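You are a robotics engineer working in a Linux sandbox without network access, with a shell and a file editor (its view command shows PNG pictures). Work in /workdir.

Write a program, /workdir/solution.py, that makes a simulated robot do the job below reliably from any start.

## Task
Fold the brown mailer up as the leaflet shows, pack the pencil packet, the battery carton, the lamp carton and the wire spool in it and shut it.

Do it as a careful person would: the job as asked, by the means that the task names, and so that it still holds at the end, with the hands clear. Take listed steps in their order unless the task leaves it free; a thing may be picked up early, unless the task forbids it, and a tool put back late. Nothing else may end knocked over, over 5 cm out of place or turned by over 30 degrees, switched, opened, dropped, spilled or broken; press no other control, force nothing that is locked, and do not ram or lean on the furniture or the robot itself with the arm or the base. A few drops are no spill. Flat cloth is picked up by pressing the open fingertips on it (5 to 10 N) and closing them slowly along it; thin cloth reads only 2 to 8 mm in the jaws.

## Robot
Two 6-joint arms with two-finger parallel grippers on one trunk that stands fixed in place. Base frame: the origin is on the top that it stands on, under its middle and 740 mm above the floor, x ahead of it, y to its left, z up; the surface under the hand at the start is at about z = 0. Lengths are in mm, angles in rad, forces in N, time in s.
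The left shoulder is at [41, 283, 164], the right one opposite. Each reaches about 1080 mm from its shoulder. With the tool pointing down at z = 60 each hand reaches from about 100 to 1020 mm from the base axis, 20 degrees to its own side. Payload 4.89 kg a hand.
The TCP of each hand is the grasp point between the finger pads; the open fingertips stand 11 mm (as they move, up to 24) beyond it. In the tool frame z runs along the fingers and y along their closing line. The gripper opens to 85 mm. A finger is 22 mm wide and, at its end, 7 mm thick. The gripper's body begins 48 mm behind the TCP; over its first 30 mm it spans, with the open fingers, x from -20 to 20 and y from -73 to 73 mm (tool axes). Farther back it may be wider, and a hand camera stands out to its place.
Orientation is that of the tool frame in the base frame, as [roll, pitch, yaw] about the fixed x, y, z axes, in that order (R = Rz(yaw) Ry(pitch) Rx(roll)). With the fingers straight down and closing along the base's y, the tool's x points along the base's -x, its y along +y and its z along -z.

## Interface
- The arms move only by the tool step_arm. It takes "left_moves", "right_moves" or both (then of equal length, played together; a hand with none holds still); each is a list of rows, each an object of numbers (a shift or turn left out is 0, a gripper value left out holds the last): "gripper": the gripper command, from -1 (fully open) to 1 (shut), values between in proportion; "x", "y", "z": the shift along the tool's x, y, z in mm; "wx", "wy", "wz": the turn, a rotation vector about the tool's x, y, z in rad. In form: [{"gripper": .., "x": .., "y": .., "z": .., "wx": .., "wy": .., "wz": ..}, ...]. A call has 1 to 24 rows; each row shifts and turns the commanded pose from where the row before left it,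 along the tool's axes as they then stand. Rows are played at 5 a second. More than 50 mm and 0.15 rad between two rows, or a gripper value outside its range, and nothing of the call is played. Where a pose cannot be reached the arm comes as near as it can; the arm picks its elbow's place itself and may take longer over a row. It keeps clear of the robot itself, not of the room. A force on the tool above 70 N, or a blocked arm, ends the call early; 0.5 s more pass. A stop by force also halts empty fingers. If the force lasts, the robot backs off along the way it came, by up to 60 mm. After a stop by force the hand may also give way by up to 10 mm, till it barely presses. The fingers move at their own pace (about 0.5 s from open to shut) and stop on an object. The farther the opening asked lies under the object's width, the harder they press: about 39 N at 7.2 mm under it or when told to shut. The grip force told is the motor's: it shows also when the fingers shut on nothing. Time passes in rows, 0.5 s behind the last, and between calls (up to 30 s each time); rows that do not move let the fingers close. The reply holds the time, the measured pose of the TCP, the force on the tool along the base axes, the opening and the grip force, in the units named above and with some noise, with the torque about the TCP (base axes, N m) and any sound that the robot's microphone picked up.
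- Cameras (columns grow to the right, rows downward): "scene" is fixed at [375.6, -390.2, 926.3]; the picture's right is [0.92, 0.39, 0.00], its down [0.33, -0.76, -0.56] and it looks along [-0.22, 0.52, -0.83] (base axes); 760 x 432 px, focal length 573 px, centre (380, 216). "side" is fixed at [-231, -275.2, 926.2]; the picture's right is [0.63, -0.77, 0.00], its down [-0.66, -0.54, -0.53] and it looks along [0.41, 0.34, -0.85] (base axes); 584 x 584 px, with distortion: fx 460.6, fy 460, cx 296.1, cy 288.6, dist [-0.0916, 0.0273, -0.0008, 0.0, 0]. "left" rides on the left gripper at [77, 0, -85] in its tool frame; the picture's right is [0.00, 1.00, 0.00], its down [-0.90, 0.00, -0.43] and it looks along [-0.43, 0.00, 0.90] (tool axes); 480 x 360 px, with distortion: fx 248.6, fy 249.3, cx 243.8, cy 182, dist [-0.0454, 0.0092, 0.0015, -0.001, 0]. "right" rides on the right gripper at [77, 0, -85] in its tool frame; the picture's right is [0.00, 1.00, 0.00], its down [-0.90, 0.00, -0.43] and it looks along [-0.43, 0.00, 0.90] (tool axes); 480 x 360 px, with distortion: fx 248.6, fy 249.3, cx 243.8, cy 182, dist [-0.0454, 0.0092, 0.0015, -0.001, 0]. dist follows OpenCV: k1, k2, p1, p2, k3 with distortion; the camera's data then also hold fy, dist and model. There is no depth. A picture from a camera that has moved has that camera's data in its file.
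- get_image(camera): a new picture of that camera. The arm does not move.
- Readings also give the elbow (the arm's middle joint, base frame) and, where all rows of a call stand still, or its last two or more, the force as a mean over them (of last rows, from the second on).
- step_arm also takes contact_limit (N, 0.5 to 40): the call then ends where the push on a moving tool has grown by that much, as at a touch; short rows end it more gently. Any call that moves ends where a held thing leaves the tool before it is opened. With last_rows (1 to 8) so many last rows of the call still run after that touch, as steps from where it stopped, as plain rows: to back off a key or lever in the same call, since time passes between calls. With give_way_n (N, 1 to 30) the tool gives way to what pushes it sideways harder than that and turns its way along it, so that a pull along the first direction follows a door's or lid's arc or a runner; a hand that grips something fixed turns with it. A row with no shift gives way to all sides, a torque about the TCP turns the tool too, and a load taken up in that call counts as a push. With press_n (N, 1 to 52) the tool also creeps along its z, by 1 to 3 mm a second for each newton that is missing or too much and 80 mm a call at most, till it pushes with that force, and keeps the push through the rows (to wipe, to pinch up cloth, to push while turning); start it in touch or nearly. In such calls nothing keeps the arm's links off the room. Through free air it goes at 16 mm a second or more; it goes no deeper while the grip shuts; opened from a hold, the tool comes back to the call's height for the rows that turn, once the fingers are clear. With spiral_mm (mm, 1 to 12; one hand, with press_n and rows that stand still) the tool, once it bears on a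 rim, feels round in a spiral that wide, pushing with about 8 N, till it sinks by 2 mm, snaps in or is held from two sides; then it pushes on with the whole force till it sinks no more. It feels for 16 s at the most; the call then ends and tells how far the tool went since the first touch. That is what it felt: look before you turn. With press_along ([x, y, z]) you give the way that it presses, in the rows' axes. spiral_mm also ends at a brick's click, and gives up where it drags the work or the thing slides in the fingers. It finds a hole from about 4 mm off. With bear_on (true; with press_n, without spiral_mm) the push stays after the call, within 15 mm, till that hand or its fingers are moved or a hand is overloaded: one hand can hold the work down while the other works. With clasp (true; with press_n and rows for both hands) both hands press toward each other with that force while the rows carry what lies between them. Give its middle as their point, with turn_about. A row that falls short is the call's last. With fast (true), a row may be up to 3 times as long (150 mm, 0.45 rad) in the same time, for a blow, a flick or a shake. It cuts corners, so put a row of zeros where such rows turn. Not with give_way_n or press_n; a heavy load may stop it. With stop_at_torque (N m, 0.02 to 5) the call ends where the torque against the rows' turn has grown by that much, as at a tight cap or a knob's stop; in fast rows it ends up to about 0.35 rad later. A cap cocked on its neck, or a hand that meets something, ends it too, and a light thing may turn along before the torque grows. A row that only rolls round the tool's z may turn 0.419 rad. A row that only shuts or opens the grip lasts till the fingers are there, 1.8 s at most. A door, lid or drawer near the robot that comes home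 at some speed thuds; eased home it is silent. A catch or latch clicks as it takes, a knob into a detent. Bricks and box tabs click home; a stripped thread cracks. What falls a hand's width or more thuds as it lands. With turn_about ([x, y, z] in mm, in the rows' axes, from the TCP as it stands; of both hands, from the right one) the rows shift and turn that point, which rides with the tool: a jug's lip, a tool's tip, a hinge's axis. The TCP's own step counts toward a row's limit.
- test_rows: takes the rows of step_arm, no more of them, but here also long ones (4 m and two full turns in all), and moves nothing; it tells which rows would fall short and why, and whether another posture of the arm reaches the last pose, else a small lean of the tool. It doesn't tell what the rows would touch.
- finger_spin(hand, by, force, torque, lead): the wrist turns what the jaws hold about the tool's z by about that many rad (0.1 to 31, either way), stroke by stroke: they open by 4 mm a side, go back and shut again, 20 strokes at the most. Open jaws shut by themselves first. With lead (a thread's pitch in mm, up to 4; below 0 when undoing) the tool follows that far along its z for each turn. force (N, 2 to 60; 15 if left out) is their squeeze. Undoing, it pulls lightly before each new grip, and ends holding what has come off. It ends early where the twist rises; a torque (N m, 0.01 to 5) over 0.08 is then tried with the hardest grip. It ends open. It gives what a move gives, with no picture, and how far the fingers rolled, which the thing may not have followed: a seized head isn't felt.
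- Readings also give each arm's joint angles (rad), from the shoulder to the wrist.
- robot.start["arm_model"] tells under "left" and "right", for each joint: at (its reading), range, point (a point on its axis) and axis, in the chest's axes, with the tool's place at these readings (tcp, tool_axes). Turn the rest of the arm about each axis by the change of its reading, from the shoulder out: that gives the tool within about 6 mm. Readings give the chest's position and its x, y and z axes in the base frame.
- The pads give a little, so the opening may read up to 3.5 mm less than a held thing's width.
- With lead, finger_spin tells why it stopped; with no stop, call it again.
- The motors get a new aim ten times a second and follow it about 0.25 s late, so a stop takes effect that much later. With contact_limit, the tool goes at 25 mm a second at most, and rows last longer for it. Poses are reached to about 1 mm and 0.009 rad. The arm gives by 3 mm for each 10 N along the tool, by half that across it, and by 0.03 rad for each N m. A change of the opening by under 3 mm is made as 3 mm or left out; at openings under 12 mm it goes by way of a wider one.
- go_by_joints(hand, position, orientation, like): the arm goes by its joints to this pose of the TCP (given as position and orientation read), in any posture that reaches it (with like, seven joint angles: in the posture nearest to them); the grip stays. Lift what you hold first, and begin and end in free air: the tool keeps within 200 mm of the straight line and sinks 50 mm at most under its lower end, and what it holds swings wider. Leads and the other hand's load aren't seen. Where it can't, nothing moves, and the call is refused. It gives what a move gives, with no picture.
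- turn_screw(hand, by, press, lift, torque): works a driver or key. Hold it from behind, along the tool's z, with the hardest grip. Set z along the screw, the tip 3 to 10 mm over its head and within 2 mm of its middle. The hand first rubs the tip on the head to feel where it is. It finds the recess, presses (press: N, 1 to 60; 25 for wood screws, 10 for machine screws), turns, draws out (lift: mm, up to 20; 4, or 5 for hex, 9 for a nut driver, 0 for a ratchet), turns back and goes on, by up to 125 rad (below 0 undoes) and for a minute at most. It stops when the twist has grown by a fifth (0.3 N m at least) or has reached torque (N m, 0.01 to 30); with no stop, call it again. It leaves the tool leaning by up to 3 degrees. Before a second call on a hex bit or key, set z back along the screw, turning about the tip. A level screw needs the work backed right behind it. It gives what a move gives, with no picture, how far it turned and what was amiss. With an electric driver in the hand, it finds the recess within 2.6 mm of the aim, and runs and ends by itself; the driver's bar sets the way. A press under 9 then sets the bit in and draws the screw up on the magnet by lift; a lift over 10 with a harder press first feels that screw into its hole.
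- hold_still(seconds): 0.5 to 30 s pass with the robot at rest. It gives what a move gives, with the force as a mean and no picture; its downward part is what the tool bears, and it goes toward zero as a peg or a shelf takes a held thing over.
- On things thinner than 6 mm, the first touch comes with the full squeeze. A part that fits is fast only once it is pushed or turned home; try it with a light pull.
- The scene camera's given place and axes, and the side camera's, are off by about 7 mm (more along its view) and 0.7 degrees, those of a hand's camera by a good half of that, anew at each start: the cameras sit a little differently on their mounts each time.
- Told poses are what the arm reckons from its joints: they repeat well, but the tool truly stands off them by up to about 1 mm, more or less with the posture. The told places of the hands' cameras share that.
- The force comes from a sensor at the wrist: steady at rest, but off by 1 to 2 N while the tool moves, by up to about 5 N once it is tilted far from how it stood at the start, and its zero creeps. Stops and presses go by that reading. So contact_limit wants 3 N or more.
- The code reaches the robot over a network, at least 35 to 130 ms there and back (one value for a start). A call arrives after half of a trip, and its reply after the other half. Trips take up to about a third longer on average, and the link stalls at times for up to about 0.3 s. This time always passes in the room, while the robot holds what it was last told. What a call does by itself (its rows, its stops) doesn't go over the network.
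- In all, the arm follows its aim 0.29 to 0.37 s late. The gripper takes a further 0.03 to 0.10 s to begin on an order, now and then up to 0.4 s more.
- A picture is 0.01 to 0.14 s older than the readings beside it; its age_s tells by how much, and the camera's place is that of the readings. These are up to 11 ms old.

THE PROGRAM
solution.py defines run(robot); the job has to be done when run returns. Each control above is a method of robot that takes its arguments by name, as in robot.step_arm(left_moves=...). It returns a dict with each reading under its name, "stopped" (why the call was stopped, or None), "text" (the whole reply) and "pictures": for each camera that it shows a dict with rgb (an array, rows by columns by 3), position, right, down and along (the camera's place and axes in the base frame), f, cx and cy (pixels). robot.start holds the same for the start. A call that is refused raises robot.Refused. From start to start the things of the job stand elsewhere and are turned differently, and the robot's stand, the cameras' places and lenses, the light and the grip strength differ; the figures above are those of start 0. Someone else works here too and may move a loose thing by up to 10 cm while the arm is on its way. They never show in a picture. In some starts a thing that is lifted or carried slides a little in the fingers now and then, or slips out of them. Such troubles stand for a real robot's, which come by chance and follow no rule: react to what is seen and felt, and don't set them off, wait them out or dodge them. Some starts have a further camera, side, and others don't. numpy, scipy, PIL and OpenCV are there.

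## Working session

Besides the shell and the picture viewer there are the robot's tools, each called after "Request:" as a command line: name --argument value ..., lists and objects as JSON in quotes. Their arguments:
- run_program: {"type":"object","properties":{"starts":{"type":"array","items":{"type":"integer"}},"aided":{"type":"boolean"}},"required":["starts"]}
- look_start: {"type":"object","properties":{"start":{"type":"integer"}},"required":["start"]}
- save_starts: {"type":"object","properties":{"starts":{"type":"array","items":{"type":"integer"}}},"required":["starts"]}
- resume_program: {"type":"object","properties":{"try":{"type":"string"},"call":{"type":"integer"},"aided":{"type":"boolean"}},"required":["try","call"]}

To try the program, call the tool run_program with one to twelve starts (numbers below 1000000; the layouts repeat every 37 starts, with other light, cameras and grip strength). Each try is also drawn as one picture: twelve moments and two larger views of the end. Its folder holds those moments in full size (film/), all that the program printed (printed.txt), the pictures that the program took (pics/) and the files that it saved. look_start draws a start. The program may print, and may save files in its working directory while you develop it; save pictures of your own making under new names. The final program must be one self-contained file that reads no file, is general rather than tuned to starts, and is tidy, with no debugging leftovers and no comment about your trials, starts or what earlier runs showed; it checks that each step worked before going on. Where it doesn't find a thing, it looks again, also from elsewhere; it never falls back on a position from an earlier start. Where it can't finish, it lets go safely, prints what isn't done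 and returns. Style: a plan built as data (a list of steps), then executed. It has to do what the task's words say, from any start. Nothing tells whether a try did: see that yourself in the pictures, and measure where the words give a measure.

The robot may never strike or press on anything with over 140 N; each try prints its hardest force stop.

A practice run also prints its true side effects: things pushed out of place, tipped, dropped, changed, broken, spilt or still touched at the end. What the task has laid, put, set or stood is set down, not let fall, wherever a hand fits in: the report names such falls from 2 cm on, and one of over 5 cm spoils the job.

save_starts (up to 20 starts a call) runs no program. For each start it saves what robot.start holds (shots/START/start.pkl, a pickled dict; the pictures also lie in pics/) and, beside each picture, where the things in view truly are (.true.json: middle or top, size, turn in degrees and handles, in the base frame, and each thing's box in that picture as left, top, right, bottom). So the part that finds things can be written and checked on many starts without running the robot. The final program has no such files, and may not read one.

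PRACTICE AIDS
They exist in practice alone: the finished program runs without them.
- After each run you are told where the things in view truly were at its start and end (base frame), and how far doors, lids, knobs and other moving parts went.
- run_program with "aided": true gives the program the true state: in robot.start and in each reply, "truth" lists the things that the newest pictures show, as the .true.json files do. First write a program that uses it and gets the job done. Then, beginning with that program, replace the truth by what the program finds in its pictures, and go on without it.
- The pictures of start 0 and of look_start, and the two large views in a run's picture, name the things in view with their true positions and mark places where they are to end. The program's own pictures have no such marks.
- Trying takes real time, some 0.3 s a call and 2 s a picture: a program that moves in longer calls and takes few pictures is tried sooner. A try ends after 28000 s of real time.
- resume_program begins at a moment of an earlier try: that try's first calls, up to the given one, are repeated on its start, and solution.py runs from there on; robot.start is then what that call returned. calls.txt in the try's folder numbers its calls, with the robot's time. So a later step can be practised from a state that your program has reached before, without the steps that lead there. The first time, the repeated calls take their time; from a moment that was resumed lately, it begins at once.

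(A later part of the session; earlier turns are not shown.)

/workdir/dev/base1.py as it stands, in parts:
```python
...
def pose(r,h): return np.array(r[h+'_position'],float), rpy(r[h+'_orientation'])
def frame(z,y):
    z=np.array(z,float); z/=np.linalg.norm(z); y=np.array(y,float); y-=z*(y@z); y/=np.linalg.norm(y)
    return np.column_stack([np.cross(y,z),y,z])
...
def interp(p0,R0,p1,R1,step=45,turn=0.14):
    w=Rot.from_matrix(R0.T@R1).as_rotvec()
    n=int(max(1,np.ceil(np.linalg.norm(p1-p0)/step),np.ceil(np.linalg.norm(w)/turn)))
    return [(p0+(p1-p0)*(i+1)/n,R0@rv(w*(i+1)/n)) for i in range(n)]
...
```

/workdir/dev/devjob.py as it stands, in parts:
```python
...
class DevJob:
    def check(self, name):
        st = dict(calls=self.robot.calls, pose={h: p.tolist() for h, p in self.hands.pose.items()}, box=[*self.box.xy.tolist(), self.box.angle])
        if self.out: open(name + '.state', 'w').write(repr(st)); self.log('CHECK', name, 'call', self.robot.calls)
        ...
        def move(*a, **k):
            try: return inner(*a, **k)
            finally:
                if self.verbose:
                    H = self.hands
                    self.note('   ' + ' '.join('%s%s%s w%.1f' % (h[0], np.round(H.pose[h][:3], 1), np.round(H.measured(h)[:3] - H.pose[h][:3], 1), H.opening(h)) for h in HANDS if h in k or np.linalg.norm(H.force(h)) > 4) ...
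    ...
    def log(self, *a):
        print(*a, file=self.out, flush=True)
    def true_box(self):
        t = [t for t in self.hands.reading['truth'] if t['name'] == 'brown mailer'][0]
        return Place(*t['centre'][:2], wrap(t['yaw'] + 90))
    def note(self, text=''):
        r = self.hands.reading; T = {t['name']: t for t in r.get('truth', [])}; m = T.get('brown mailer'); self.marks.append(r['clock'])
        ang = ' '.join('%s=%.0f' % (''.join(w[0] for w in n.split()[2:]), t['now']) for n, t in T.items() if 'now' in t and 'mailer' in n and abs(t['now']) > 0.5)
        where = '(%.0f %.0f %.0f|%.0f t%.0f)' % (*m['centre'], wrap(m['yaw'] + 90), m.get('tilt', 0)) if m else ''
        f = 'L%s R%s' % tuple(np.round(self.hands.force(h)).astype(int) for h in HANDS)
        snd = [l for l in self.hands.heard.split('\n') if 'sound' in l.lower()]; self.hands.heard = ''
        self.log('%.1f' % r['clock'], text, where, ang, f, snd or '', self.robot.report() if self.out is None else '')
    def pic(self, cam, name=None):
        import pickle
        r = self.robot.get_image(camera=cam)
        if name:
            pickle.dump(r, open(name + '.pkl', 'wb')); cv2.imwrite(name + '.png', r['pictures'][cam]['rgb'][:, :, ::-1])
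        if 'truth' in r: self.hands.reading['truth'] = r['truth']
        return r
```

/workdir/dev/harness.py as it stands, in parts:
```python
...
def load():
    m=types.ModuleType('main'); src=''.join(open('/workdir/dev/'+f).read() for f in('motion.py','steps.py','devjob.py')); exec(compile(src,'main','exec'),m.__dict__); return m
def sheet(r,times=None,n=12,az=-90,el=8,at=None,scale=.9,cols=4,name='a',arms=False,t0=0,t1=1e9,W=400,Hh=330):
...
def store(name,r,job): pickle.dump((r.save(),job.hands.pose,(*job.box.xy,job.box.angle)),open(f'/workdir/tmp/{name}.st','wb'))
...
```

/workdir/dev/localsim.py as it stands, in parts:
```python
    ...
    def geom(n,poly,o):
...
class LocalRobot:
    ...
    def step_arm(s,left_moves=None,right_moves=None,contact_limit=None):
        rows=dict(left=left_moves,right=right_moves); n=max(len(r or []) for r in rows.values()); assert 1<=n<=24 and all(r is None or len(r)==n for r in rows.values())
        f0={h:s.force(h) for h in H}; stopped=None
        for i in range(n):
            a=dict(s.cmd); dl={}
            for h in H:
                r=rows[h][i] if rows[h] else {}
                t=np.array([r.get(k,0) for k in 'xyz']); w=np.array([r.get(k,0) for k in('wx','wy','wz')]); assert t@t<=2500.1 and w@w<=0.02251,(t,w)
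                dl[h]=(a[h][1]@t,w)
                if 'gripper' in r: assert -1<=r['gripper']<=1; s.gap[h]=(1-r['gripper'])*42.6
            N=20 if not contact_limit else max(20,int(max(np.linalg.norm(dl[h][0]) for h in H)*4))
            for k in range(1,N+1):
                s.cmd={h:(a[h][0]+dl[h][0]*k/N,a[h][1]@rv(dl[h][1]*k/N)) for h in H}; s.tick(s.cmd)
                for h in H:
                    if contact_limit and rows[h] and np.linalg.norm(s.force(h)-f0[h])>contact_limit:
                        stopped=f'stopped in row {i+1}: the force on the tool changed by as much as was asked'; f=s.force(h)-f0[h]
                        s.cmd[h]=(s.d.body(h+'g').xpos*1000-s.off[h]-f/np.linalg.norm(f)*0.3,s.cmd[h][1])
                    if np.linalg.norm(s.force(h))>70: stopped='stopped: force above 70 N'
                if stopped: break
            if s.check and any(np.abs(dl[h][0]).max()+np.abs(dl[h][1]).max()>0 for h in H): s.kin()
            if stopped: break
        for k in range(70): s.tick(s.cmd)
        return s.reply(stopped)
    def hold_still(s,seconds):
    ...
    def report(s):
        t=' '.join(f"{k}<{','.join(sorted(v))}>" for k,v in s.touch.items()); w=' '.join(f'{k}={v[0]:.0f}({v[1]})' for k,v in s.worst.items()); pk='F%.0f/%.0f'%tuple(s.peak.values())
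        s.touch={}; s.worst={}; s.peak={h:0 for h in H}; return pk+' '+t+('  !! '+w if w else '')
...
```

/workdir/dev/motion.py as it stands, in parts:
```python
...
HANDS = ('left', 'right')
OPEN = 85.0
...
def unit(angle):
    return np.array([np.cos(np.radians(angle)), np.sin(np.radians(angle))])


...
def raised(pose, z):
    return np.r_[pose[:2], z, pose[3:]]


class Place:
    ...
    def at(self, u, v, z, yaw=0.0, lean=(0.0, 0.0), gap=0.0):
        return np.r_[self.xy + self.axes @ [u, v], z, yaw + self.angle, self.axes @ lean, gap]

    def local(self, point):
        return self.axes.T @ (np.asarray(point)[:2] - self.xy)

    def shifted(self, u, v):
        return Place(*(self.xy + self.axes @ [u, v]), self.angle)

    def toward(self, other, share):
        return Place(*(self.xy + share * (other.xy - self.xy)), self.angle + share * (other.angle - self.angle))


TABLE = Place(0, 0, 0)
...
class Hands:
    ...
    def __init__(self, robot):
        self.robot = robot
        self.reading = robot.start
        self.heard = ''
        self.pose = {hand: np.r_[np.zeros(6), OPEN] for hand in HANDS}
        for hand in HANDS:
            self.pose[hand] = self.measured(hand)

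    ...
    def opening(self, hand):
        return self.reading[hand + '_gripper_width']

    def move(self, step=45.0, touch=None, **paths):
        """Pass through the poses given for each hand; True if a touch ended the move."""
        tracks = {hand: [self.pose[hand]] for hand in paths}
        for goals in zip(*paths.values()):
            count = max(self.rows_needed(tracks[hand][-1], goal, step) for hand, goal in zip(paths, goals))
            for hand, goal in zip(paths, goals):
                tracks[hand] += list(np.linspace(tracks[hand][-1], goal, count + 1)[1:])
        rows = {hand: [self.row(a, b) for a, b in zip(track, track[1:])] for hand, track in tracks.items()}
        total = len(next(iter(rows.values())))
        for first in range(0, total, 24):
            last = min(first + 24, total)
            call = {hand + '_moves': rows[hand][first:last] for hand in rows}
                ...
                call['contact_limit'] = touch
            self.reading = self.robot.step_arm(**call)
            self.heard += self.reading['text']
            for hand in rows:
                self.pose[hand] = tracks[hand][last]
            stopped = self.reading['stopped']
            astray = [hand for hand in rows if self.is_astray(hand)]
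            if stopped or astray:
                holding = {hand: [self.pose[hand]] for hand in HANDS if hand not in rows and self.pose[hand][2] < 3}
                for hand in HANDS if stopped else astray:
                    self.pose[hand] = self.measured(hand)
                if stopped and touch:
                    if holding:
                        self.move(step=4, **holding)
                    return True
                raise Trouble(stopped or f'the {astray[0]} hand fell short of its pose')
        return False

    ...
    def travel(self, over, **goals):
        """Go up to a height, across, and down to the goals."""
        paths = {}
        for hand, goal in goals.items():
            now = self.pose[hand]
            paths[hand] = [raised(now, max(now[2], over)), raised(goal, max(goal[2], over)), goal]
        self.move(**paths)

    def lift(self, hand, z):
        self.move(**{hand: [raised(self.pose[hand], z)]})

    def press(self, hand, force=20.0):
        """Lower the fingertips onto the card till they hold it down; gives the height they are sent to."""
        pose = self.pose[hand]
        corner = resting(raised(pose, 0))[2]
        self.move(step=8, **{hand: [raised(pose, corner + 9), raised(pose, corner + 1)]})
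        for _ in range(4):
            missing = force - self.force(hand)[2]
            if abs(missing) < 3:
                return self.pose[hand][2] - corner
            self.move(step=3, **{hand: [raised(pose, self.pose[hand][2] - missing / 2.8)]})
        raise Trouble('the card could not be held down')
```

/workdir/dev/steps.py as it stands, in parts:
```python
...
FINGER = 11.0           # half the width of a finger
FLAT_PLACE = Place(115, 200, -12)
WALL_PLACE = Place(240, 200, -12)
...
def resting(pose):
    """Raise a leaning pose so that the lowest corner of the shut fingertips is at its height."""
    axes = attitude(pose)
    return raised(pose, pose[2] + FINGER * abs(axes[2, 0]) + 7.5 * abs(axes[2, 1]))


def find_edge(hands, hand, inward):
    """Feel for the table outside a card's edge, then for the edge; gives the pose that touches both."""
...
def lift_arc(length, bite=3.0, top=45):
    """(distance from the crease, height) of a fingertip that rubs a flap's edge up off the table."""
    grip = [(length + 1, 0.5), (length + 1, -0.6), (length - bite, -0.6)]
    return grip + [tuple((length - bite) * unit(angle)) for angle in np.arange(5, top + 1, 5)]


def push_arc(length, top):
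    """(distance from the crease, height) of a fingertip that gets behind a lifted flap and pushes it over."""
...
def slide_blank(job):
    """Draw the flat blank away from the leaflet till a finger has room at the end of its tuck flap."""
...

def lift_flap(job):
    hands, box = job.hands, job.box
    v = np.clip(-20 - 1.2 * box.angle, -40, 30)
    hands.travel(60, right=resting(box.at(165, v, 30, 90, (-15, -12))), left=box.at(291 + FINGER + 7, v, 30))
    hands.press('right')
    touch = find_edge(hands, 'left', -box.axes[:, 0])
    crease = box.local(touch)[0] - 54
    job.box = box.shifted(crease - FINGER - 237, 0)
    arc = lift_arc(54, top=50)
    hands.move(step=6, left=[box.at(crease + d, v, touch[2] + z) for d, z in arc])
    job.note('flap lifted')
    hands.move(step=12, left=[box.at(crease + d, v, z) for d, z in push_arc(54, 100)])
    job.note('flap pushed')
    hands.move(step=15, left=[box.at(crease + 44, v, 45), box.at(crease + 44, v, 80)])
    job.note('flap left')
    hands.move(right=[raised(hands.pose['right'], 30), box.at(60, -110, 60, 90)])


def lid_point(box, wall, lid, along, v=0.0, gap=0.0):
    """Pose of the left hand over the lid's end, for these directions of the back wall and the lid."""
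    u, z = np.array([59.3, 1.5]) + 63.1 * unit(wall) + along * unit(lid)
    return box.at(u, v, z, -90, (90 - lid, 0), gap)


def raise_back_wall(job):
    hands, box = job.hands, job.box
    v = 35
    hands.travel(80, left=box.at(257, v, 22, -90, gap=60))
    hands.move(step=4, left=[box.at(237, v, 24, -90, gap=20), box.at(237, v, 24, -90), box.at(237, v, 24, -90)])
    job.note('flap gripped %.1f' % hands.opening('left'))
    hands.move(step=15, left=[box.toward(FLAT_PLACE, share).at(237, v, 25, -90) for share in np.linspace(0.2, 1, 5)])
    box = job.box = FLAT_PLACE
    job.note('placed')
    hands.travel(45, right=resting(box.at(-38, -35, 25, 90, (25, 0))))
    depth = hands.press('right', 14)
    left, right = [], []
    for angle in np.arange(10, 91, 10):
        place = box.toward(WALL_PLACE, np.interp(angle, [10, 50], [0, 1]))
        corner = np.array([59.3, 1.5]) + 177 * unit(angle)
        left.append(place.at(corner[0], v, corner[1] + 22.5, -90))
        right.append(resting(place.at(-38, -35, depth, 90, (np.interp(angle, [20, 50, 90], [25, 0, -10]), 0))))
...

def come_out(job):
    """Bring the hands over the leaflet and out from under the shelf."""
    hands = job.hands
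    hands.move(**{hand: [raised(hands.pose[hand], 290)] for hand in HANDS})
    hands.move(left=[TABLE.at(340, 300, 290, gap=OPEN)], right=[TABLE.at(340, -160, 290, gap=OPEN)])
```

```bash
cd /workdir/dev; python - <<'E'
s=open('steps.py').read()
a=s.index('def lift_flap'); b=s.index('def come_out')
s=s[:a]+'''def lift_flap(job):
    hands, box = job.hands, job.box
    v = np.clip(-20 - 1.2 * box.angle, -40, 10)
    hands.travel(60, right=resting(box.at(165, v, 30, 90, (-15, -15))), left=box.at(291 + FINGER + 7, v, 30))
    hands.press('right')
    touch = find_edge(hands, 'left', -box.axes[:, 0])
    box = job.box = box.shifted(box.local(touch)[0] - FINGER - 291, 0)
    crease = 237 + FINGER
    hands.move(step=6, left=[box.at(crease + d, v, touch[2] + z) for d, z in lift_arc(54, top=50)])
    job.note('flap lifted')
    hands.move(step=12, left=[box.at(crease + d, v + np.interp(d, [-10, 30], [25, 0]), z) for d, z in push_arc(54, 110)])
    job.note('flap pushed')
    hands.move(step=15, left=[box.at(crease + 30, v + 25, 45), box.at(crease + 30, v + 25, 75)])
    job.note('flap left')


def lid_point(box, wall, lid, along, v=0.0, gap=0.0):
    """Pose of the left hand over the lid's end, for these directions of the back wall and the lid."""
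    u, z = np.array([59.3, 1.5]) + 63.1 * unit(wall) + along * unit(lid)
    return box.at(u, v, z, -90, (90 - lid, 0), gap)


def stand_lid(job):
    hands, box = job.hands, job.box
    v = 45
    hands.travel(75, left=box.at(245, v, 7, -90, gap=70))
    hands.move(step=4, left=[box.at(237, v, 7, -90, gap=30), box.at(237, v, 7, -90), box.at(237, v, 7, -90)])
    job.note('flap gripped %.1f' % hands.opening('left'))
    hands.move(right=[raised(hands.pose['right'], 25), box.at(110, -70, 25, 90, (0, -15))])
    hands.move(step=15, left=[box.toward(FLAT_PLACE, share).at(237, v, 8, -90) for share in np.linspace(0.2, 1, 5)],
               right=[box.toward(FLAT_PLACE, share).at(110, -70, 25, 90, (0, -15)) for share in np.linspace(0.2, 1, 5)])
    box = job.box = FLAT_PLACE
    job.note('placed')
    hands.travel(25, right=resting(box.at(98, -60, 20, 90, (0, -20))))
    hands.press('right', 14)
    hands.move(step=15, left=[box.at(122.4 + 114.6 * unit(a)[0], v, 7 + 114.6 * unit(a)[1], -90) for a in np.arange(7.5, 91, 7.5)])
    job.note('lid up')
    hands.move(step=5, left=[lid_point(box, 0, 90, 120, v, 12), lid_point(box, 0, 90, 120, v, 12), lid_point(box, 0, 90, 101, v, 12)])
    job.note('slid down')
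    hands.move(left=[lid_point(box, 0, 90, 101, v)] * 2)
    job.note('lid gripped %.1f' % hands.opening('left'))
    hands.lift('right', 25)


def raise_back_wall(job):
    hands, box = job.hands, job.box
    v = 45
    holder = resting(WALL_PLACE.at(-35, -50, 20, 30, (-10, -15)))
    hands.move(step=20, left=[lid_point(WALL_PLACE, 1, 90, 101, v)], right=[holder])
    box = job.box = WALL_PLACE
    hands.press('right', 14)
    job.note('at wall place')
    for wall in (30, 60, 90, 120, 150, 166):
        hands.move(step=8, left=[lid_point(box, wall - k, 90, 101, v) for k in ((20, 10, 0) if wall < 160 else (8, 0))]); job.note('')
    hands.move(step=8, left=[lid_point(box, wall, lid, 101, v) for wall, lid in ((155, 88), (140, 85), (125, 80), (110, 75), (92, 65))])
    job.note('back')
    hands.move(left=[lid_point(box, 92, 65, 101, v, 40), lid_point(box, 92, 65, 101, v, 70), lid_point(box, 92, 65, 190, v, 70)])
    job.note('let go')


'''+s[b:]
open('steps.py','w').write(s)
E
cat > t1.py <<'E'
from harness import *
m=load(); r=LocalRobot(75,200,-12); job=m.DevJob(r); job.box=job.true_box(); r.film=[]
job.hands.travel(340,left=m.TABLE.at(330,250,200),right=m.TABLE.at(200,50,200)); r.report()
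try: m.lift_flap(job); m.stand_lid(job); m.raise_back_wall(job)
except m.Trouble as e: print('TROUBLE',e)
store('back',r,job)
E
time python t1.py
```

```text
21.7 flap lifted (75 200 2|-12 t0) tf=54 L[ 2 -1  2] R[-1  1 53]  F22/53 lid<rpad> table<lpad> tuck flap<lpad>  !! arms=6(cam-knuck)
26.4 flap pushed (75 200 2|-12 t0) tf=110 L[ 2 -2  1] R[ 0  0 53]  F8/53 lid<rpad> tuck flap<lpad>  !! arms=4(cam-rear)
28.1 flap left (75 200 2|-12 t0) tf=58 L[0 0 0] R[ 0  0 53]  F2/53 lid<rpad> tuck flap<lpad>  !! arms=14(cam-rear)
33.5 flap gripped 2.5 (75 200 2|-12 t0) tf=90 L[ 2  0 -2] R[ 0  0 53]  F3/53 lid<rpad> tuck flap<lfol,llnk,lpad>
TROUBLE the right hand fell short of its pose
real	0m9.657s
user	0m9.535s
sys	0m0.132s
```

```bash
cd /workdir/dev; cat > t0.py <<'E'
from harness import *
m=load(); r=LocalRobot(75,200,-12); job=m.DevJob(r); job.box=box=job.true_box(); r.film=[]
job.hands.travel(340,left=m.TABLE.at(330,250,200),right=m.TABLE.at(200,50,200)); r.report()
job.verbose=20
job.hands.travel(60, right=m.resting(box.at(165, 0, 30, 90, (-15, -15))))
job.hands.press('right')
print(mujoco.__version__)
for c in r.d.contact: 
    n=[r.m.geom(g).name for g in c.geom]
    if 'right' in n[0]+n[1] and 'pad' in n[0]+n[1]: print(n,c.dist*1000,c.pos*1000,c.frame[:3])
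job.hands.lift('right',25)
E
python t0.py
```

```text
7.2    r[236.4 165.7  34.7][-0. -0.  0.] w-2.8  (75 200 1|-12 t0)  L[0 0 0] R[0 0 0]  F0/0 
8.7    r[236.4 165.7   5.7][-0.1 -0.   1.5] w-2.8  (75 200 2|-12 t0)  L[0 0 0] R[1 1 5]  F0/6 lid<rpad>
9.8    r[236.4 165.7   0.5][-0.3 -0.1  6.5] w-3.1  (75 200 2|-12 t0)  L[0 0 0] R[ 4  4 24]  F0/25 lid<rpad>
10.7    r[236.4 165.7   2. ][-0.4 -0.2  5.1] w-3.0  (75 200 2|-12 t0)  L[0 0 0] R[ 3  2 19]  F0/25 lid<rpad>
3.10.0
['lid', 'right pada'] -0.09223739863502625 [228.5 156.4   2.9] [-0. -0.  1.]
11.6    r[236.4 165.7  25. ][-0. -0. -0.] w-2.8  (75 200 1|-12 t0)  L[0 0 0] R[0 0 0]  F0/17 lid<rpad>
```

```bash
cd /workdir/dev; python - <<'E'
s=open('localsim.py').read()
s=s.replace("""            if stopped: break
        for k in range(70)""","""            if stopped: break
        if stopped:
            for h in H:
                if not(contact_limit and rows[h]): s.cmd[h]=(s.d.body(h+'g').xpos*1000-s.off[h],s.cmd[h][1])
        for k in range(70)""")
open('localsim.py','w').write(s)
E
time python t1.py
```

```text
21.7 flap lifted (73 200 2|-12 t0) tf=50 L[10 -2 10] R[-4  1 18]  F15/25 lid<rpad> table<lpad> tuck flap<lpad>  !! arms=1(cam-knuck)
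26.4 flap pushed (73 200 2|-12 t0) tf=108 L[ 2 -2  1] R[-2  0 18]  F14/19 lid<rpad> tuck flap<lpad>  !! arms=-2(cam-rear)
28.1 flap left (73 200 2|-12 t0) tf=57 L[0 0 0] R[-1  0 18]  F2/18 lid<rpad> tuck flap<lpad>  !! arms=10(cam-rear)
33.7 flap gripped 1.7 (75 200 2|-12 t0) l=1 tf=90 L[ 3  0 -6] R[-3  0 19]  F6/20 lid<rpad> tuck flap<lfol,llnk,lpad>
36.9 placed (115 200 2|-12 t0) l=2 tf=88 L[0 0 0] R[0 0 0]  F6/19 lid<rpad> tuck flap<lfol,llnk,lpad>  !! arms=22(rear-knuck)
43.5 lid up (98 178 9|-0 t4) l=74 tf=17 lbe=1 llw=1 low=-3 lwt=1 rfe=5 rbe=5 rlw=-8 row=4 L[60 -8  5] R[-61  16  26]  F61/68 tuck flap<lfol,llnk,lpad> back wall<rpad> right lid wing<rcpl> lid<rcpl>
45.4 slid down (94 164 2|6 t0) l=72 tf=19 lbe=1 llw=1 lwt=1 rfe=4 rlw=-23 row=2 L[10 11 16] R[-11  -4  15]  F58/66 lid<lpad,rcpl> tuck flap<llnk,lpad> back wall<rpad> right lid wing<rcpl>
46.5 lid gripped 9.1 (96 173 2|2 t0) l=74 tf=17 lbe=1 llw=1 lwt=1 rfe=4 rlw=-72 row=2 L[34  5 20] R[-32 -12  13]  F40/37 back wall<rpad> lid<lpad,rcpl> tuck flap<llnk,lpad> right lid wing<rcpl>
52.1 at wall place (193 214 1|-12 t0) bw=1 l=64 tf=27 lfe=2 lbe=2 llw=1 low=1 lwt=1 rfe=4 rlw=-59 L[-1 -3  0] R[ 4  3 16]  F39/38 lid<lpad,rcpl> tuck flap<llnk,lpad> right lid wing<rcpl> base<rpad>
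54.0  (193 214 1|-12 t0) bw=28 l=37 tf=26 lfe=2 lbe=2 llw=1 low=1 lwt=1 rfe=4 rlw=-59 L[-2 -3 -2] R[ 3  2 16]  F4/17 base<rpad> lid<lpad> tuck flap<lpad>
55.9  (193 214 1|-12 t0) bw=50 l=20 tf=21 lfe=2 lbe=2 llw=1 low=1 lwt=1 rfe=4 rlw=-59 L[-3 -3 -5] R[ 2  2 16]  F6/16 base<rpad> lid<lpad> tuck flap<lpad>
57.8  (193 214 1|-12 t0) bw=55 l=29 tf=6 lfe=2 lbe=2 llw=1 low=1 rfe=4 rlw=-59 L[-1 -3 -1] R[ 1  1 15]  F6/16 base<rpad> lid<lpad> tuck flap<lpad>
59.7  (193 214 1|-12 t0) bw=47 l=56 tf=-13 lfe=2 lbe=2 llw=1 low=1 rfe=4 rlw=-58 L[ 0 -3  1] R[ 1  1 15]  F4/16 base<rpad> lid<lpad> tuck flap<lpad>
61.6  (193 214 1|-12 t0) bw=34 l=87 tf=-31 lfe=2 lbe=2 llw=1 low=1 rfe=4 rlw=-58 L[ 0 -3  1] R[ 1  1 15]  F4/15 base<rpad> lid<lpad> tuck flap<lpad>
63.1  (192 214 1|-11 t0) bw=27 l=98 tf=-35 lfe=2 lbe=2 llw=1 low=1 rfe=4 rlw=-58 L[18 -4 19] R[-8  3 14]  F27/17 base<rpad> lid<lpad,rrea> tuck flap<lpad,rrea>
67.0 back (193 214 2|-12 t0) bw=50 l=16 tf=-1 lfe=2 lbe=2 llw=1 rfe=4 rlw=-58 L[-3 -1 -6] R[ 1  1 15]  F27/17 base<rpad> lid<lpad,rrea> tuck flap<lpad,rrea>
68.5 let go (193 214 1|-12 t0) bw=4 l=41 tf=-1 lfe=2 lbe=2 llw=1 rfe=4 rlw=-58 L[0 0 0] R[ 0  1 15]  F6/15 base<rpad> tuck flap<lpad>
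real	0m19.715s
user	0m19.830s
sys	0m0.061s
```

```bash
cd /workdir/dev; python - <<'E'
s=open('steps.py').read()
s=s.replace("right=resting(box.at(165, v, 30, 90, (-15, -15)))","right=resting(TABLE.at(*box.at(158, v, 30)[:3], 90 + box.angle, (-18, -18)))")
s=s.replace("box.at(110, -70, 25, 90, (0, -15))","box.at(78, -55, 25, 30, (-10, -15))").replace("at(110, -70, 25, 90, (0, -15))","at(78, -55, 25, 30, (-10, -15))")
s=s.replace("    hands.travel(25, right=resting(box.at(98, -60, 20, 90, (0, -20))))\n","")
s=s.replace("holder = resting(WALL_PLACE.at(-35, -50, 20, 30, (-10, -15)))","holder = resting(WALL_PLACE.at(-42, -55, 20, 30, (-15, -15)))")
open('steps.py','w').write(s)
E
time python t1.py
```

```text
TROUBLE the edge of the card was not felt
real	0m5.006s
user	0m5.046s
sys	0m0.104s
```

```bash
cd /workdir/dev; sed -i 's/^try: m.lift_flap/job.verbose=20*len(sys.argv[1:])\ntry: m.lift_flap/' t1.py; python t1.py v | cut -c1-220
```

```text
7.2    l[376.1 130.3  30. ][-0.  0.  0.] w-2.8 r[228.4 161.7  35.7][-0. -0.  0.] w-2.8  (75 200 1|-12 t0)  L[0 0 0] R[0 0 0]  F0/0   !! arms=18(cam-knuck)
8.7    r[228.4 161.7   6.7][-0.1 -0.   1.5] w-2.8  (75 200 2|-12 t0)  L[0 0 0] R[1 1 6]  F0/6 lid<rpad>  !! arms=21(cam-knuck)
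9.8    r[228.4 161.7   1.6][-0.3 -0.1  6.4] w-3.1  (75 200 2|-12 t0)  L[0 0 0] R[ 4  5 25]  F0/26 lid<rpad>
10.7    r[228.4 161.7   3.4][-0.3 -0.3  4.7] w-3.0  (75 200 2|-12 t0)  L[0 0 0] R[ 2  3 18]  F0/26 lid<rpad>
12.2    l[376.1 130.3   5. ][0. 0. 0.] w-2.8 r[228.4 161.7   3.4][-0.4 -0.4  4.8] w-3.0  (75 200 2|-12 t0)  L[0 0 0] R[ 2  2 18]  F0/18 lid<rpad>  !! arms=21(cam-knuck)
13.7    l[376.1 130.3  -0.2][0. 0. 0.] w-2.8 stopped in row 5: th (75 200 2|-12 t0)  L[0 0 1] R[0 0 1]  F4/18 lid<rpad> table<lpad>  !! arms=18(cam-knuck)
14.6    l[376.1 130.3   0.8][-0.   0.  -0.3] w-2.8  (75 200 1|-12 t0)  L[0 0 0] R[0 0 0]  F1/1 table<lpad> lid<rpad>  !! arms=18(cam-knuck)
17.3    l[356.5 134.4   0.8][ 0.1 -0.  -0.3] w-2.8  (62 202 1|-12 t0)  L[1 0 0] R[0 0 0]  F1/1 lid<rpad> tuck flap<lpad>  !! arms=4(cam-knuck)
TROUBLE the edge of the card was not felt
```

```bash
cd /workdir/dev; python - <<'E'
s=open('motion.py').read()
s=s.replace("""        self.heard = ''
""","""        self.heard = ''
        self.pressing = set()
""")
s=s.replace("""        tracks = {hand: [self.pose[hand]] for hand in paths}
""","""        self.pressing -= set(paths)
        tracks = {hand: [self.pose[hand]] for hand in paths}
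""")
s=s.replace("for hand in HANDS if hand not in rows and self.pose[hand][2] < 3}","for hand in self.pressing}")
s=s.replace("""                        self.move(step=4, **holding)
""","""                        self.move(step=4, **holding)
                        self.pressing |= set(holding)
""")
s=s.replace("""            if abs(missing) < 3:
""","""            if abs(missing) < 3:
                self.pressing.add(hand)
""")
open('motion.py','w').write(s)
E
time python t1.py
```

```text
21.7 flap lifted (73 200 2|-12 t0) tf=50 L[10 -2 10] R[-4  1 17]  F15/26 lid<rpad> table<lpad> tuck flap<lpad>  !! arms=11(cam-knuck)
26.4 flap pushed (73 200 2|-12 t0) tf=108 L[ 2 -2  1] R[-2  0 18]  F14/18 lid<rpad> tuck flap<lpad>  !! arms=9(cam-rear)
28.1 flap left (73 200 2|-12 t0) tf=57 L[0 0 0] R[-1  0 18]  F2/18 lid<rpad> tuck flap<lpad>  !! arms=19(cam-rear)
33.7 flap gripped 2.5 (75 200 2|-12 t0) tf=90 lbe=1 rbe=1 rlw=1 L[ 1  1 -5] R[-1  0 18]  F6/19 lid<rpad> tuck flap<lfol,llnk,lpad>
38.1 placed (115 200 2|-12 t0) l=2 tf=88 rlw=1 L[0 0 0] R[0 0 0]  F5/17 lid<lpad,rpad> tuck flap<lfol,llnk,lpad>  !! pole=14(r:w2)
43.4 lid up (113 199 1|-12 t0) bw=2 l=87 rbe=1 rlw=1 row=1 L[ 1  2 -3] R[ 0 -3 17]  F5/19 tuck flap<lfol,llnk,lpad> back wall<rpad> lid<lpad>
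45.3 slid down (113 199 1|-12 t0) l=87 tf=14 rbe=1 rlw=1 L[1 0 1] R[ 0 -2 15]  F29/15 back wall<rpad> tuck flap<llnk,lpad> lid<lpad>
46.4 lid gripped 2.6 (113 199 1|-12 t0) l=90 rbe=1 rlw=1 L[-3  0  2] R[ 0 -1 15]  F4/15 back wall<rpad> lid<lpad> tuck flap<llnk,lpad>
51.6 at wall place (239 199 1|-12 t0) bw=1 l=89 rbe=1 rlw=1 L[-1  0  1] R[ 4  2 16]  F4/17 back wall<rpad> lid<lpad> tuck flap<lpad> base<rpad>
53.5  (239 199 1|-12 t0) bw=29 l=61 rbe=1 rlw=1 L[1 0 0] R[ 2  1 16]  F1/17 base<rpad> lid<lpad> tuck flap<lpad>
55.4  (239 199 1|-12 t0) bw=59 l=31 rbe=1 rlw=1 L[ 2 -1  0] R[ 2  1 16]  F2/16 base<rpad> lid<lpad> tuck flap<lpad>
57.3  (239 199 1|-12 t0) bw=89 l=1 rbe=1 rlw=1 L[ 2 -1  2] R[ 1  1 16]  F4/16 base<rpad> lid<lpad> tuck flap<lpad>
59.2  (239 199 1|-12 t0) bw=119 l=-29 rbe=1 rlw=1 L[0 0 4] R[ 1  1 16]  F4/16 base<rpad> lid<lpad> tuck flap<lpad>
61.1  (239 199 1|-12 t0) bw=142 l=-51 tf=-2 lbe=-16 rbe=-16 rlw=1 L[ 4 -1 25] R[ 0  0 15]  F26/16 base<rpad> lid<lpad> tuck flap<lpad>
62.6  (239 199 1|-12 t0) bw=161 l=-71 lbe=-90 rbe=-90 rlw=1 L[ 3 -1 18] R[ 0  0 15]  F34/16 base<rpad> lid<lpad> tuck flap<lpad>
66.5 back (239 199 1|-12 t0) bw=92 l=-27 lbe=-69 rbe=-69 rlw=1 L[0 0 1] R[ 0  0 15]  F18/15 base<rpad> lid<lpad> tuck flap<lpad>
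68.0 let go (239 199 1|-12 t0) bw=84 l=-40 tf=20 lbe=-69 rbe=-69 rlw=1 L[0 0 0] R[ 0  0 15]  F1/15 base<rpad> lid<lpad> tuck flap<llnk,lpad>
real	0m17.407s
user	0m17.488s
sys	0m0.104s
```

```bash
cd /workdir/dev; sed -i 's/for wall in (30, 60, 90, 120, 150, 166):/for wall in (30, 60, 90, 120, 135, 145, 155, 165):/; s/for k in ((20, 10, 0) if wall < 160 else (8, 0))/for k in ((20, 10, 0) if wall < 130 else (5, 0))/' steps.py
./mk <<'E'
come_out(job); hands.move(right=[TABLE.at(260, 60, 330, gap=OPEN)])
job.pic('right'); job.pic('side'); job.box = job.true_box(); job.note('start')
slide_blank(job); job.box = job.true_box()
lift_flap(job); job.check('flap')
stand_lid(job); job.check('lid')
raise_back_wall(job); job.check('back')
job.pic('left','a')
E
```

```text
(no output)
```

Request:
run_program --starts '[2]' --aided true

```text
start 2: the program ran to its end; ended at 91 s after 48 calls; force stops 0; side effects: kit box is still touched; picture: runs/019_start2/film.png
truly, at the start (base frame, mm): brown mailer middle [158.0, 210.0, 2.0], turned -99.0 degrees; pencil packet middle [211.0, -168.0, 13.0], turned -87.0 degrees; brown mailer inside top [162.0, 209.0, 3.0], turned -99.0 degrees; battery carton middle [149.0, -156.0, 14.0], turned -95.0 degrees; lamp carton middle [86.0, -178.0, 13.0], turned -84.0 degrees; wire spool middle [21.0, -159.0, 14.0], turned -90.0 degrees; mailer leaflet middle [551.0, 135.0, 133.0], turned -109.0 degrees; brown mailer tuck flap middle [420.0, 169.0, 2.0], turned to -0.0 degrees (shut 90.0, open 0.0); brown mailer lid middle [335.0, 182.0, 2.0], turned to -0.0 degrees (shut 90.0, open 0.0); brown mailer left lid wing middle [353.0, 291.0, 2.0], turned to 0.0 degrees (shut 90.0, open 0.0); brown mailer right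 lid wing middle [319.0, 73.0, 2.0], turned to 0.0 degrees (shut 90.0, open 0.0); calculator middle [620.0, -475.0, 10.0], turned -102.0 degrees; brown mailer back wall middle [248.0, 196.0, 2.0], turned to -0.0 degrees (shut 90.0, open 0.0); brown mailer left back ear middle [265.0, 316.0, 2.0], turned to 0.0 degrees (shut 90.0, open 0.0); brown mailer right back ear middle [227.0, 76.0, 2.0], turned to 0.0 degrees (shut 90.0, open 0.0); orange t-shirt middle [359.0, -441.0, 39.0], its own corners (two of the hem, then the upper outer ends) [[419.0, -417.0, 5.0], [368.0, -464.0, 5.0], [251.0, -430.0, 5.0], [334.0, -402.0, 5.0]], the middle of its top edge [343.0, -419.0, 80.0], 17% lying open
truly, at the end (base frame, mm): brown mailer middle [223.0, 203.0, 2.0], turned -102.0 degrees; pencil packet middle [211.0, -168.0, 13.0], turned -87.0 degrees; brown mailer inside top [227.0, 203.0, 3.0], turned -102.0 degrees; battery carton middle [149.0, -156.0, 14.0], turned -95.0 degrees; lamp carton middle [86.0, -178.0, 13.0], turned -84.0 degrees; wire spool middle [21.0, -159.0, 14.0], turned -90.0 degrees; brown mailer right outer wall middle [196.0, 76.0, 2.0], turned to 0.8 degrees (shut 90.0, open 0.0); brown mailer right front ear middle [111.0, 104.0, 2.0], turned to 0.4 degrees (shut 90.0, open 0.0); brown mailer front wall middle [135.0, 222.0, 2.0], turned to 1.3 degrees (shut 90.0, open 0.0); brown mailer tuck flap middle [377.0, 171.0, 168.0], turned to -5.7 degrees (shut 90.0, open 0.0); brown mailer right wall top middle [189.0, 42.0, 2.0], turned to 0.0 degrees (shut 90.0, open 0.0); brown mailer right back ear middle [281.0, 67.0, 16.0], turned to 0.3 degrees (shut 90.0, open 0.0); brown mailer back wall middle [308.0, 185.0, 17.0], turned to 29.2 degrees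 (shut 90.0, open 0.0); brown mailer right inner wall middle [182.0, 9.0, 3.0], turned to 0.0 degrees (shut 90.0, open 0.0); brown mailer lid middle [351.0, 176.0, 87.0], turned to 44.4 degrees (shut 90.0, open 0.0); brown mailer left lid wing middle [374.0, 284.0, 88.0], turned to 0.4 degrees (shut 90.0, open 0.0)
truly, parts that move: brown mailer tuck flap turns from 90 (shut) to 0 (open) degrees: -0 at the start, -44.7 to 103.1 on the way, -5.7 at the end; brown mailer lid turns from 90 (shut) to 0 (open) degrees: -0 at the start, -0 to 89.3 on the way, 44.4 at the end; brown mailer left lid wing turns from 90 (shut) to 0 (open) degrees: 0 at the start, 0 to 0.4 on the way, 0.4 at the end; brown mailer right lid wing turns from 90 (shut) to 0 (open) degrees: 0 at the start, 0 to 0.5 on the way, 0.4 at the end; brown mailer back wall turns from 90 (shut) to 0 (open) degrees: -0 at the start, -0.1 to 65.3 on the way, 29.2 at the end; brown mailer left back ear turns from 90 (shut) to 0 (open) degrees: 0 at the start, 0 to 0.2 on the way, 0.2 at the end; brown mailer right back ear turns from 90 (shut) to 0 (open) degrees: 0 at the start, 0 to 0.3 on the way, 0.3 at the end; brown mailer left outer wall turns from 90 (shut) to 0 (open) degrees: -0 at the start, -0 to 0.1 on the way, 0.1 at the end
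```

```bash
/workdir/dev/L
```

```text
5.4 start (158 210 2|-9 t0)  L[1 0 0] R[ 0 -1  0]  
15.5 dragged (67 222 2|-13 t0)  L[1 0 0] R[0 1 0]  
34.2 flap lifted (67 222 2|-13 t0) tf=46 L[9 1 3] R[-2 -3 20]  
39.0 flap pushed (67 222 2|-13 t0) tf=103 L[ 3 -2  2] R[-2 -3 21]  
40.8 flap left (67 222 2|-13 t0) tf=51 L[0 1 0] R[-2 -3 21]  
CHECK flap call 23
46.6 flap gripped 3.3 (69 223 2|-14 t0) tf=89 L[-3  0  0] R[ 2 -3 21]  
51.2 placed (116 200 1|-12 t0) tf=88 l=2 L[0 0 1] R[ 0 -1  0]  
57.7 lid up (115 200 2|-12 t0) tf=1 bw=2 l=88 L[3 4 0] R[ 0 -4 16]  
60.4 slid down (115 200 2|-12 t0) tf=14 l=87 L[2 0 2] R[-1 -3 15]  
66.3 lid gripped 3.3 (115 200 2|-12 t0) tf=2 l=89 L[2 0 3] R[-1 -3 15]  
CHECK lid call 34
72.1 at wall place (224 203 2|-12 t0) tf=14 l=78 bw=2 L[-1  1  1] R[ 1 -4 12]  
74.1  (223 204 8|-12 t6) tf=10 row=1 l=65 fw=6 bw=12 L[-2  0 -4] R[ 0 -5 18]  
76.1  (223 204 12|-12 t10) tf=1 row=2 l=58 fw=10 bw=23 L[ 1  0 -5] R[-1 -5 22]  
78.1  (223 204 9|-12 t7) tf=-9 row=2 l=47 fw=7 bw=46 L[ 3  2 -3] R[-1 -3 19]  
80.0  (223 205 4|-11 t2) tf=-20 row=1 l=46 fw=2 bw=63 L[ 4  3 -1] R[ 0 -2 13]  
81.4  (223 205 2|-11 t0) tf=-27 row=1 l=52 fw=1 bw=65 L[5 4 3] R[ 0 -1 12]  
82.6  (223 205 2|-11 t0) tf=-33 row=1 l=62 fw=1 bw=62 L[5 5 4] R[ 0 -1 12]  
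83.8  (223 204 2|-11 t0) tf=-39 row=1 l=72 fw=1 bw=58 L[4 5 5] R[ 0 -2 11]  
85.0  (222 204 2|-11 t0) tf=-45 row=1 l=83 fw=1 bw=53 L[5 5 6] R[-1 -2 12]  
89.1 back (223 203 3|-12 t1) tf=-15 row=1 l=32 fw=2 bw=47 L[-2  2 -3] R[ 0 -3 13]  
90.7 let go (223 203 2|-12 t0) row=1 fw=1 tf=-6 bw=29 l=44 L[-1  2  0] R[ 0 -3 12]  
CHECK back call 47
```

```bash
cd /workdir/dev; sed -i "s/f = 'L%s R%s' % tuple(np.round(self.hands.force(h)).astype(int) for h in HANDS)/f = ' '.join('%s%s' % (h[0].upper(), np.round(self.hands.force(h)).astype(int)) + ('w%.1f\/%.0f' % (self.hands.opening(h), r[h + '_finger_force']) if 1 < self.hands.opening(h) and r[h + '_finger_force'] > 3 else '') for h in HANDS)/" devjob.py
./mk 019 lid <<'E'
box=job.box; v=45
job.log(robot.start['text'][:1500])
job.pic('left','a')
hands.lift('right',25); job.note('')
hands.move(step=20, left=[lid_point(WALL_PLACE, 1, 90, 101, v)]); job.note('')
job.pic('left','b')
hands.move(right=[TABLE.at(330,20,110,-90,(-10,-50),gap=OPEN)]); job.note('')
job.pic('right','c')
E
```

```text
(no output)
```

Request:
resume_program --try "019_start2" --call 34 --aided true

```text
start 2: the program ran to its end; ended at 75 s after 6 calls; force stops 0; side effects: kit box lid is still touched; kit box flap is still touched; picture: runs/020_start2/film.png
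truly, at the start (base frame, mm): brown mailer middle [158.0, 210.0, 2.0], turned -99.0 degrees; pencil packet middle [211.0, -168.0, 13.0], turned -87.0 degrees; brown mailer inside top [162.0, 209.0, 3.0], turned -99.0 degrees; battery carton middle [149.0, -156.0, 14.0], turned -95.0 degrees; lamp carton middle [86.0, -178.0, 13.0], turned -84.0 degrees; wire spool middle [21.0, -159.0, 14.0], turned -90.0 degrees; mailer leaflet middle [551.0, 135.0, 133.0], turned -109.0 degrees; brown mailer tuck flap middle [420.0, 169.0, 2.0], turned to -0.0 degrees (shut 90.0, open 0.0); brown mailer lid middle [335.0, 182.0, 2.0], turned to -0.0 degrees (shut 90.0, open 0.0); brown mailer left lid wing middle [353.0, 291.0, 2.0], turned to 0.0 degrees (shut 90.0, open 0.0); brown mailer right lid wing middle [319.0, 73.0, 2.0], turned to 0.0 degrees (shut 90.0, open 0.0); calculator middle [620.0, -475.0, 10.0], turned -102.0 degrees; brown mailer back wall middle [248.0, 196.0, 2.0], turned to -0.0 degrees (shut 90.0, open 0.0); brown mailer left back ear middle [265.0, 316.0, 2.0], turned to 0.0 degrees (shut 90.0, open 0.0); brown mailer right back ear middle [227.0, 76.0, 2.0], turned to 0.0 degrees (shut 90.0, open 0.0); orange t-shirt middle [359.0, -441.0, 39.0], its own corners (two of the hem, then the upper outer ends) [[419.0, -417.0, 5.0], [368.0, -464.0, 5.0], [251.0, -430.0, 5.0], [334.0, -402.0, 5.0]], the middle of its top edge [343.0, -419.0, 80.0], 17% lying open
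truly, at the end (base frame, mm): brown mailer middle [224.0, 203.0, 2.0], turned -102.0 degrees; pencil packet middle [211.0, -168.0, 13.0], turned -87.0 degrees; brown mailer inside top [228.0, 202.0, 3.0], turned -102.0 degrees; battery carton middle [149.0, -156.0, 14.0], turned -95.0 degrees; lamp carton middle [86.0, -178.0, 13.0], turned -84.0 degrees; wire spool middle [21.0, -159.0, 14.0], turned -90.0 degrees; brown mailer tuck flap middle [359.0, 174.0, 145.0], turned to 13.5 degrees (shut 90.0, open 0.0); brown mailer right lid wing middle [329.0, 68.0, 61.0], turned to 0.4 degrees (shut 90.0, open 0.0); brown mailer lid middle [352.0, 176.0, 61.0], turned to 78.8 degrees (shut 90.0, open 0.0); brown mailer left lid wing middle [375.0, 284.0, 61.0], turned to 0.4 degrees (shut 90.0, open 0.0); brown mailer right back ear middle [286.0, 66.0, 3.0], turned to 0.3 degrees (shut 90.0, open 0.0); brown mailer back wall middle [312.0, 184.0, 3.0], turned to 2.0 degrees (shut 90.0, open 0.0); brown mailer left back ear middle [336.0, 303.0, 3.0], turned to 0.2 degrees (shut 90.0, open 0.0); brown mailer right wall top middle [189.0, 42.0, 2.0], turned to 0.0 degrees (shut 90.0, open 0.0); brown mailer right inner wall middle [182.0, 8.0, 2.0], turned to 0.0 degrees (shut 90.0, open 0.0); brown mailer right outer wall middle [197.0, 76.0, 2.0], turned to -0.0 degrees (shut 90.0, open 0.0)
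truly, parts that move: brown mailer tuck flap turns from 90 (shut) to 0 (open) degrees: -0 at the start, -0 to 103.1 on the way, 13.5 at the end; brown mailer lid turns from 90 (shut) to 0 (open) degrees: -0 at the start, -0 to 89.3 on the way, 78.8 at the end; brown mailer left lid wing turns from 90 (shut) to 0 (open) degrees: 0 at the start, 0 to 0.4 on the way, 0.4 at the end; brown mailer right lid wing turns from 90 (shut) to 0 (open) degrees: 0 at the start, 0 to 0.5 on the way, 0.4 at the end; brown mailer back wall turns from 90 (shut) to 0 (open) degrees: -0 at the start, -0.1 to 2.2 on the way, 2 at the end; brown mailer left back ear turns from 90 (shut) to 0 (open) degrees: 0 at the start, 0 to 0.2 on the way, 0.2 at the end; brown mailer right back ear turns from 90 (shut) to 0 (open) degrees: 0 at the start, 0 to 0.3 on the way, 0.3 at the end; brown mailer left outer wall turns from 90 (shut) to 0 (open) degrees: -0 at the start, -0 to 0.1 on the way, 0.1 at the end
```

```bash
/workdir/dev/L; cd $(ls -d /workdir/runs/* | tail -1); python -c "
import cv2,numpy as np
cv2.imwrite('/workdir/tmp/a.png',np.hstack([cv2.imread(n+'.png') for n in 'abc']))"
```

```text
clock: 67.3
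left_position: [244.9, 218.7, 126.6]
left_orientation: [3.138, 0.0, 1.362]
left_force: [1.8, 0.1, 3.6]
left_ft_torque: [-0.07, 0.09, -0.01]
left_gripper_width: 3.3
left_finger_force: 17.6
left_joint angles: [0.316, -0.546, 0.0, 2.534, 1.991, 1.571, -1.464]
left_elbow: [-152.1, 482.0, 527.2]
right_position: [174.6, 124.8, 46.9]
right_orientation: [2.995, 0.283, -2.847]
right_force: [0.7, -0.3, -0.2]
right_ft_torque: [0.01, 0.06, -0.01]
right_gripper_width: 0.0
right_finger_force: 33.1
right_joint angles: [1.175, 0.354, 0.0, 2.149, 2.798, 1.691, 0.841]
right_elbow: [110.9, -280.9, 563.2]
right joints allow a turn about the tool's z of: [2.094, -3.84]
chest position: [-0.0, 0.0, 164.0]
chest axes: [[1.0, 0.0, 0.0], [0.0, 1.0, 0.0], [0.0, 0.0, 1.0]]
68.4  (115 200 2|-12 t0) tf=2 l=89 L[2 1 4]w3.3/18 R[ 0 -1  0]  
70.6  (223 203 2|-12 t0) tf=14 l=78 bw=2 L[-1  1  1]w4.8/19 R[ 1 -1  0]  
74.9  (224 203 2|-12 t0) tf=14 l=79 bw=2 L[-1  1  1]w4.5/19 R[ 2 -3 -1]  
```

View /workdir/tmp/a.png

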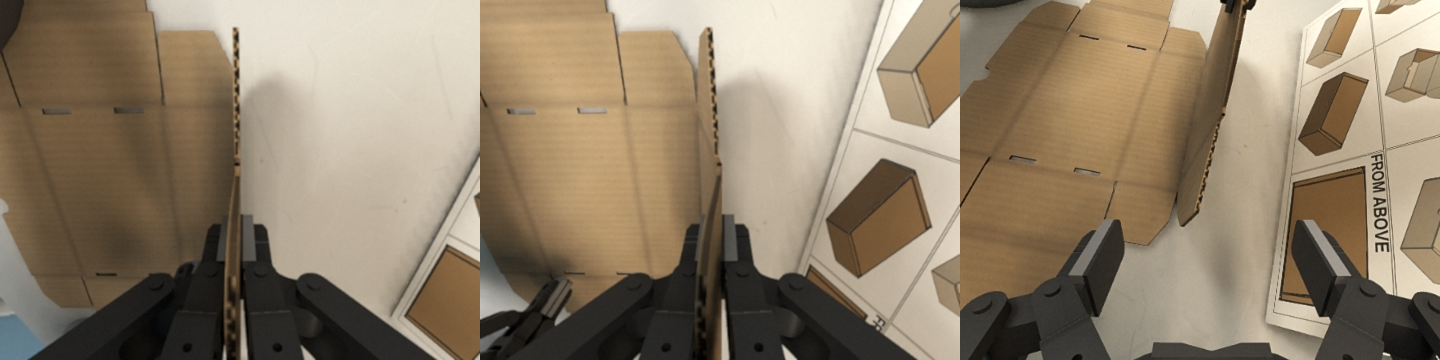

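```bash
cd /workdir/dev; ./mk 019 lid <<'E'
box=job.box; v=45
def g(*vals):
    hands.reading = robot.step_arm(left_moves=[{'gripper': x} for x in vals]); job.note(str(vals)); t=hands.reading['text']; job.log([l for l in t.split('\n') if not l.startswith(('left_','right_','chest','clock','right joints','left joints'))])
g(1); g(0.5); g(1); g(1); g(0.72); g(1.0); g(0.6,1); g(0.6); g(0.99); g(1)
E
```

```text
(no output)
```

Request:
resume_program --try "019_start2" --call 34 --aided true

```text
start 2: the program ran to its end; ended at 80 s after 10 calls; force stops 0; side effects: kit box lid is still touched; kit box flap is still touched; picture: runs/021_start2/film.png
truly, at the start (base frame, mm): brown mailer middle [158.0, 210.0, 2.0], turned -99.0 degrees; pencil packet middle [211.0, -168.0, 13.0], turned -87.0 degrees; brown mailer inside top [162.0, 209.0, 3.0], turned -99.0 degrees; battery carton middle [149.0, -156.0, 14.0], turned -95.0 degrees; lamp carton middle [86.0, -178.0, 13.0], turned -84.0 degrees; wire spool middle [21.0, -159.0, 14.0], turned -90.0 degrees; mailer leaflet middle [551.0, 135.0, 133.0], turned -109.0 degrees; brown mailer tuck flap middle [420.0, 169.0, 2.0], turned to -0.0 degrees (shut 90.0, open 0.0); brown mailer lid middle [335.0, 182.0, 2.0], turned to -0.0 degrees (shut 90.0, open 0.0); brown mailer left lid wing middle [353.0, 291.0, 2.0], turned to 0.0 degrees (shut 90.0, open 0.0); brown mailer right lid wing middle [319.0, 73.0, 2.0], turned to 0.0 degrees (shut 90.0, open 0.0); calculator middle [620.0, -475.0, 10.0], turned -102.0 degrees; brown mailer back wall middle [248.0, 196.0, 2.0], turned to -0.0 degrees (shut 90.0, open 0.0); brown mailer left back ear middle [265.0, 316.0, 2.0], turned to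 0.0 degrees (shut 90.0, open 0.0); brown mailer right back ear middle [227.0, 76.0, 2.0], turned to 0.0 degrees (shut 90.0, open 0.0); orange t-shirt middle [359.0, -441.0, 39.0], its own corners (two of the hem, then the upper outer ends) [[419.0, -417.0, 5.0], [368.0, -464.0, 5.0], [251.0, -430.0, 5.0], [334.0, -402.0, 5.0]], the middle of its top edge [343.0, -419.0, 80.0], 17% lying open
truly, at the end (base frame, mm): brown mailer middle [69.0, 209.0, 2.0], turned -100.0 degrees; brown mailer inside top [73.0, 208.0, 3.0], turned -100.0 degrees; battery carton middle [149.0, -156.0, 14.0], turned -95.0 degrees; lamp carton middle [86.0, -178.0, 13.0], turned -84.0 degrees; wire spool middle [21.0, -159.0, 14.0], turned -90.0 degrees; brown mailer tuck flap middle [239.0, 179.0, 132.0], turned to 27.4 degrees (shut 90.0, open 0.0); brown mailer right lid wing middle [195.0, 74.0, 54.0], turned to 0.4 degrees (shut 90.0, open 0.0); brown mailer lid middle [214.0, 183.0, 53.0], turned to 63.6 degrees (shut 90.0, open 0.0); brown mailer right back ear middle [135.0, 74.0, 2.0], turned to 0.3 degrees (shut 90.0, open 0.0); brown mailer back wall middle [158.0, 193.0, 2.0], turned to -0.0 degrees (shut 90.0, open 0.0); brown mailer left lid wing middle [233.0, 292.0, 54.0], turned to 0.4 degrees (shut 90.0, open 0.0); brown mailer right outer wall middle [46.0, 81.0, 2.0], turned to 0.0 degrees (shut 90.0, open 0.0); brown mailer right wall top middle [40.0, 47.0, 2.0], turned to 0.0 degrees (shut 90.0, open 0.0); brown mailer left back ear middle [178.0, 313.0, 2.0], turned to 0.3 degrees (shut 90.0, open 0.0); brown mailer right inner wall middle [34.0, 13.0, 2.0], turned to 0.0 degrees (shut 90.0, open 0.0); brown mailer right front ear middle [-40.0, 105.0, 2.0],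 turned to 0.2 degrees (shut 90.0, open 0.0)
truly, parts that move: brown mailer tuck flap turns from 90 (shut) to 0 (open) degrees: -0 at the start, -0 to 27.7 on the way, 27.4 at the end; brown mailer lid turns from 90 (shut) to 0 (open) degrees: -0 at the start, -0 to 89.3 on the way, 63.6 at the end; brown mailer left lid wing turns from 90 (shut) to 0 (open) degrees: 0 at the start, 0 to 0.4 on the way, 0.4 at the end; brown mailer right lid wing turns from 90 (shut) to 0 (open) degrees: 0 at the start, 0 to 0.4 on the way, 0.4 at the end; brown mailer back wall turns from 90 (shut) to 0 (open) degrees: -0 at the start, -0 to 1.3 on the way, -0 at the end; brown mailer left back ear turns from 90 (shut) to 0 (open) degrees: 0 at the start, 0 to 0.3 on the way, 0.3 at the end; brown mailer right back ear turns from 90 (shut) to 0 (open) degrees: 0 at the start, 0 to 0.3 on the way, 0.3 at the end; brown mailer right outer wall turns from 90 (shut) to 0 (open) degrees: 0.3 at the start, -0.1 to 0.3 on the way, 0 at the end
```

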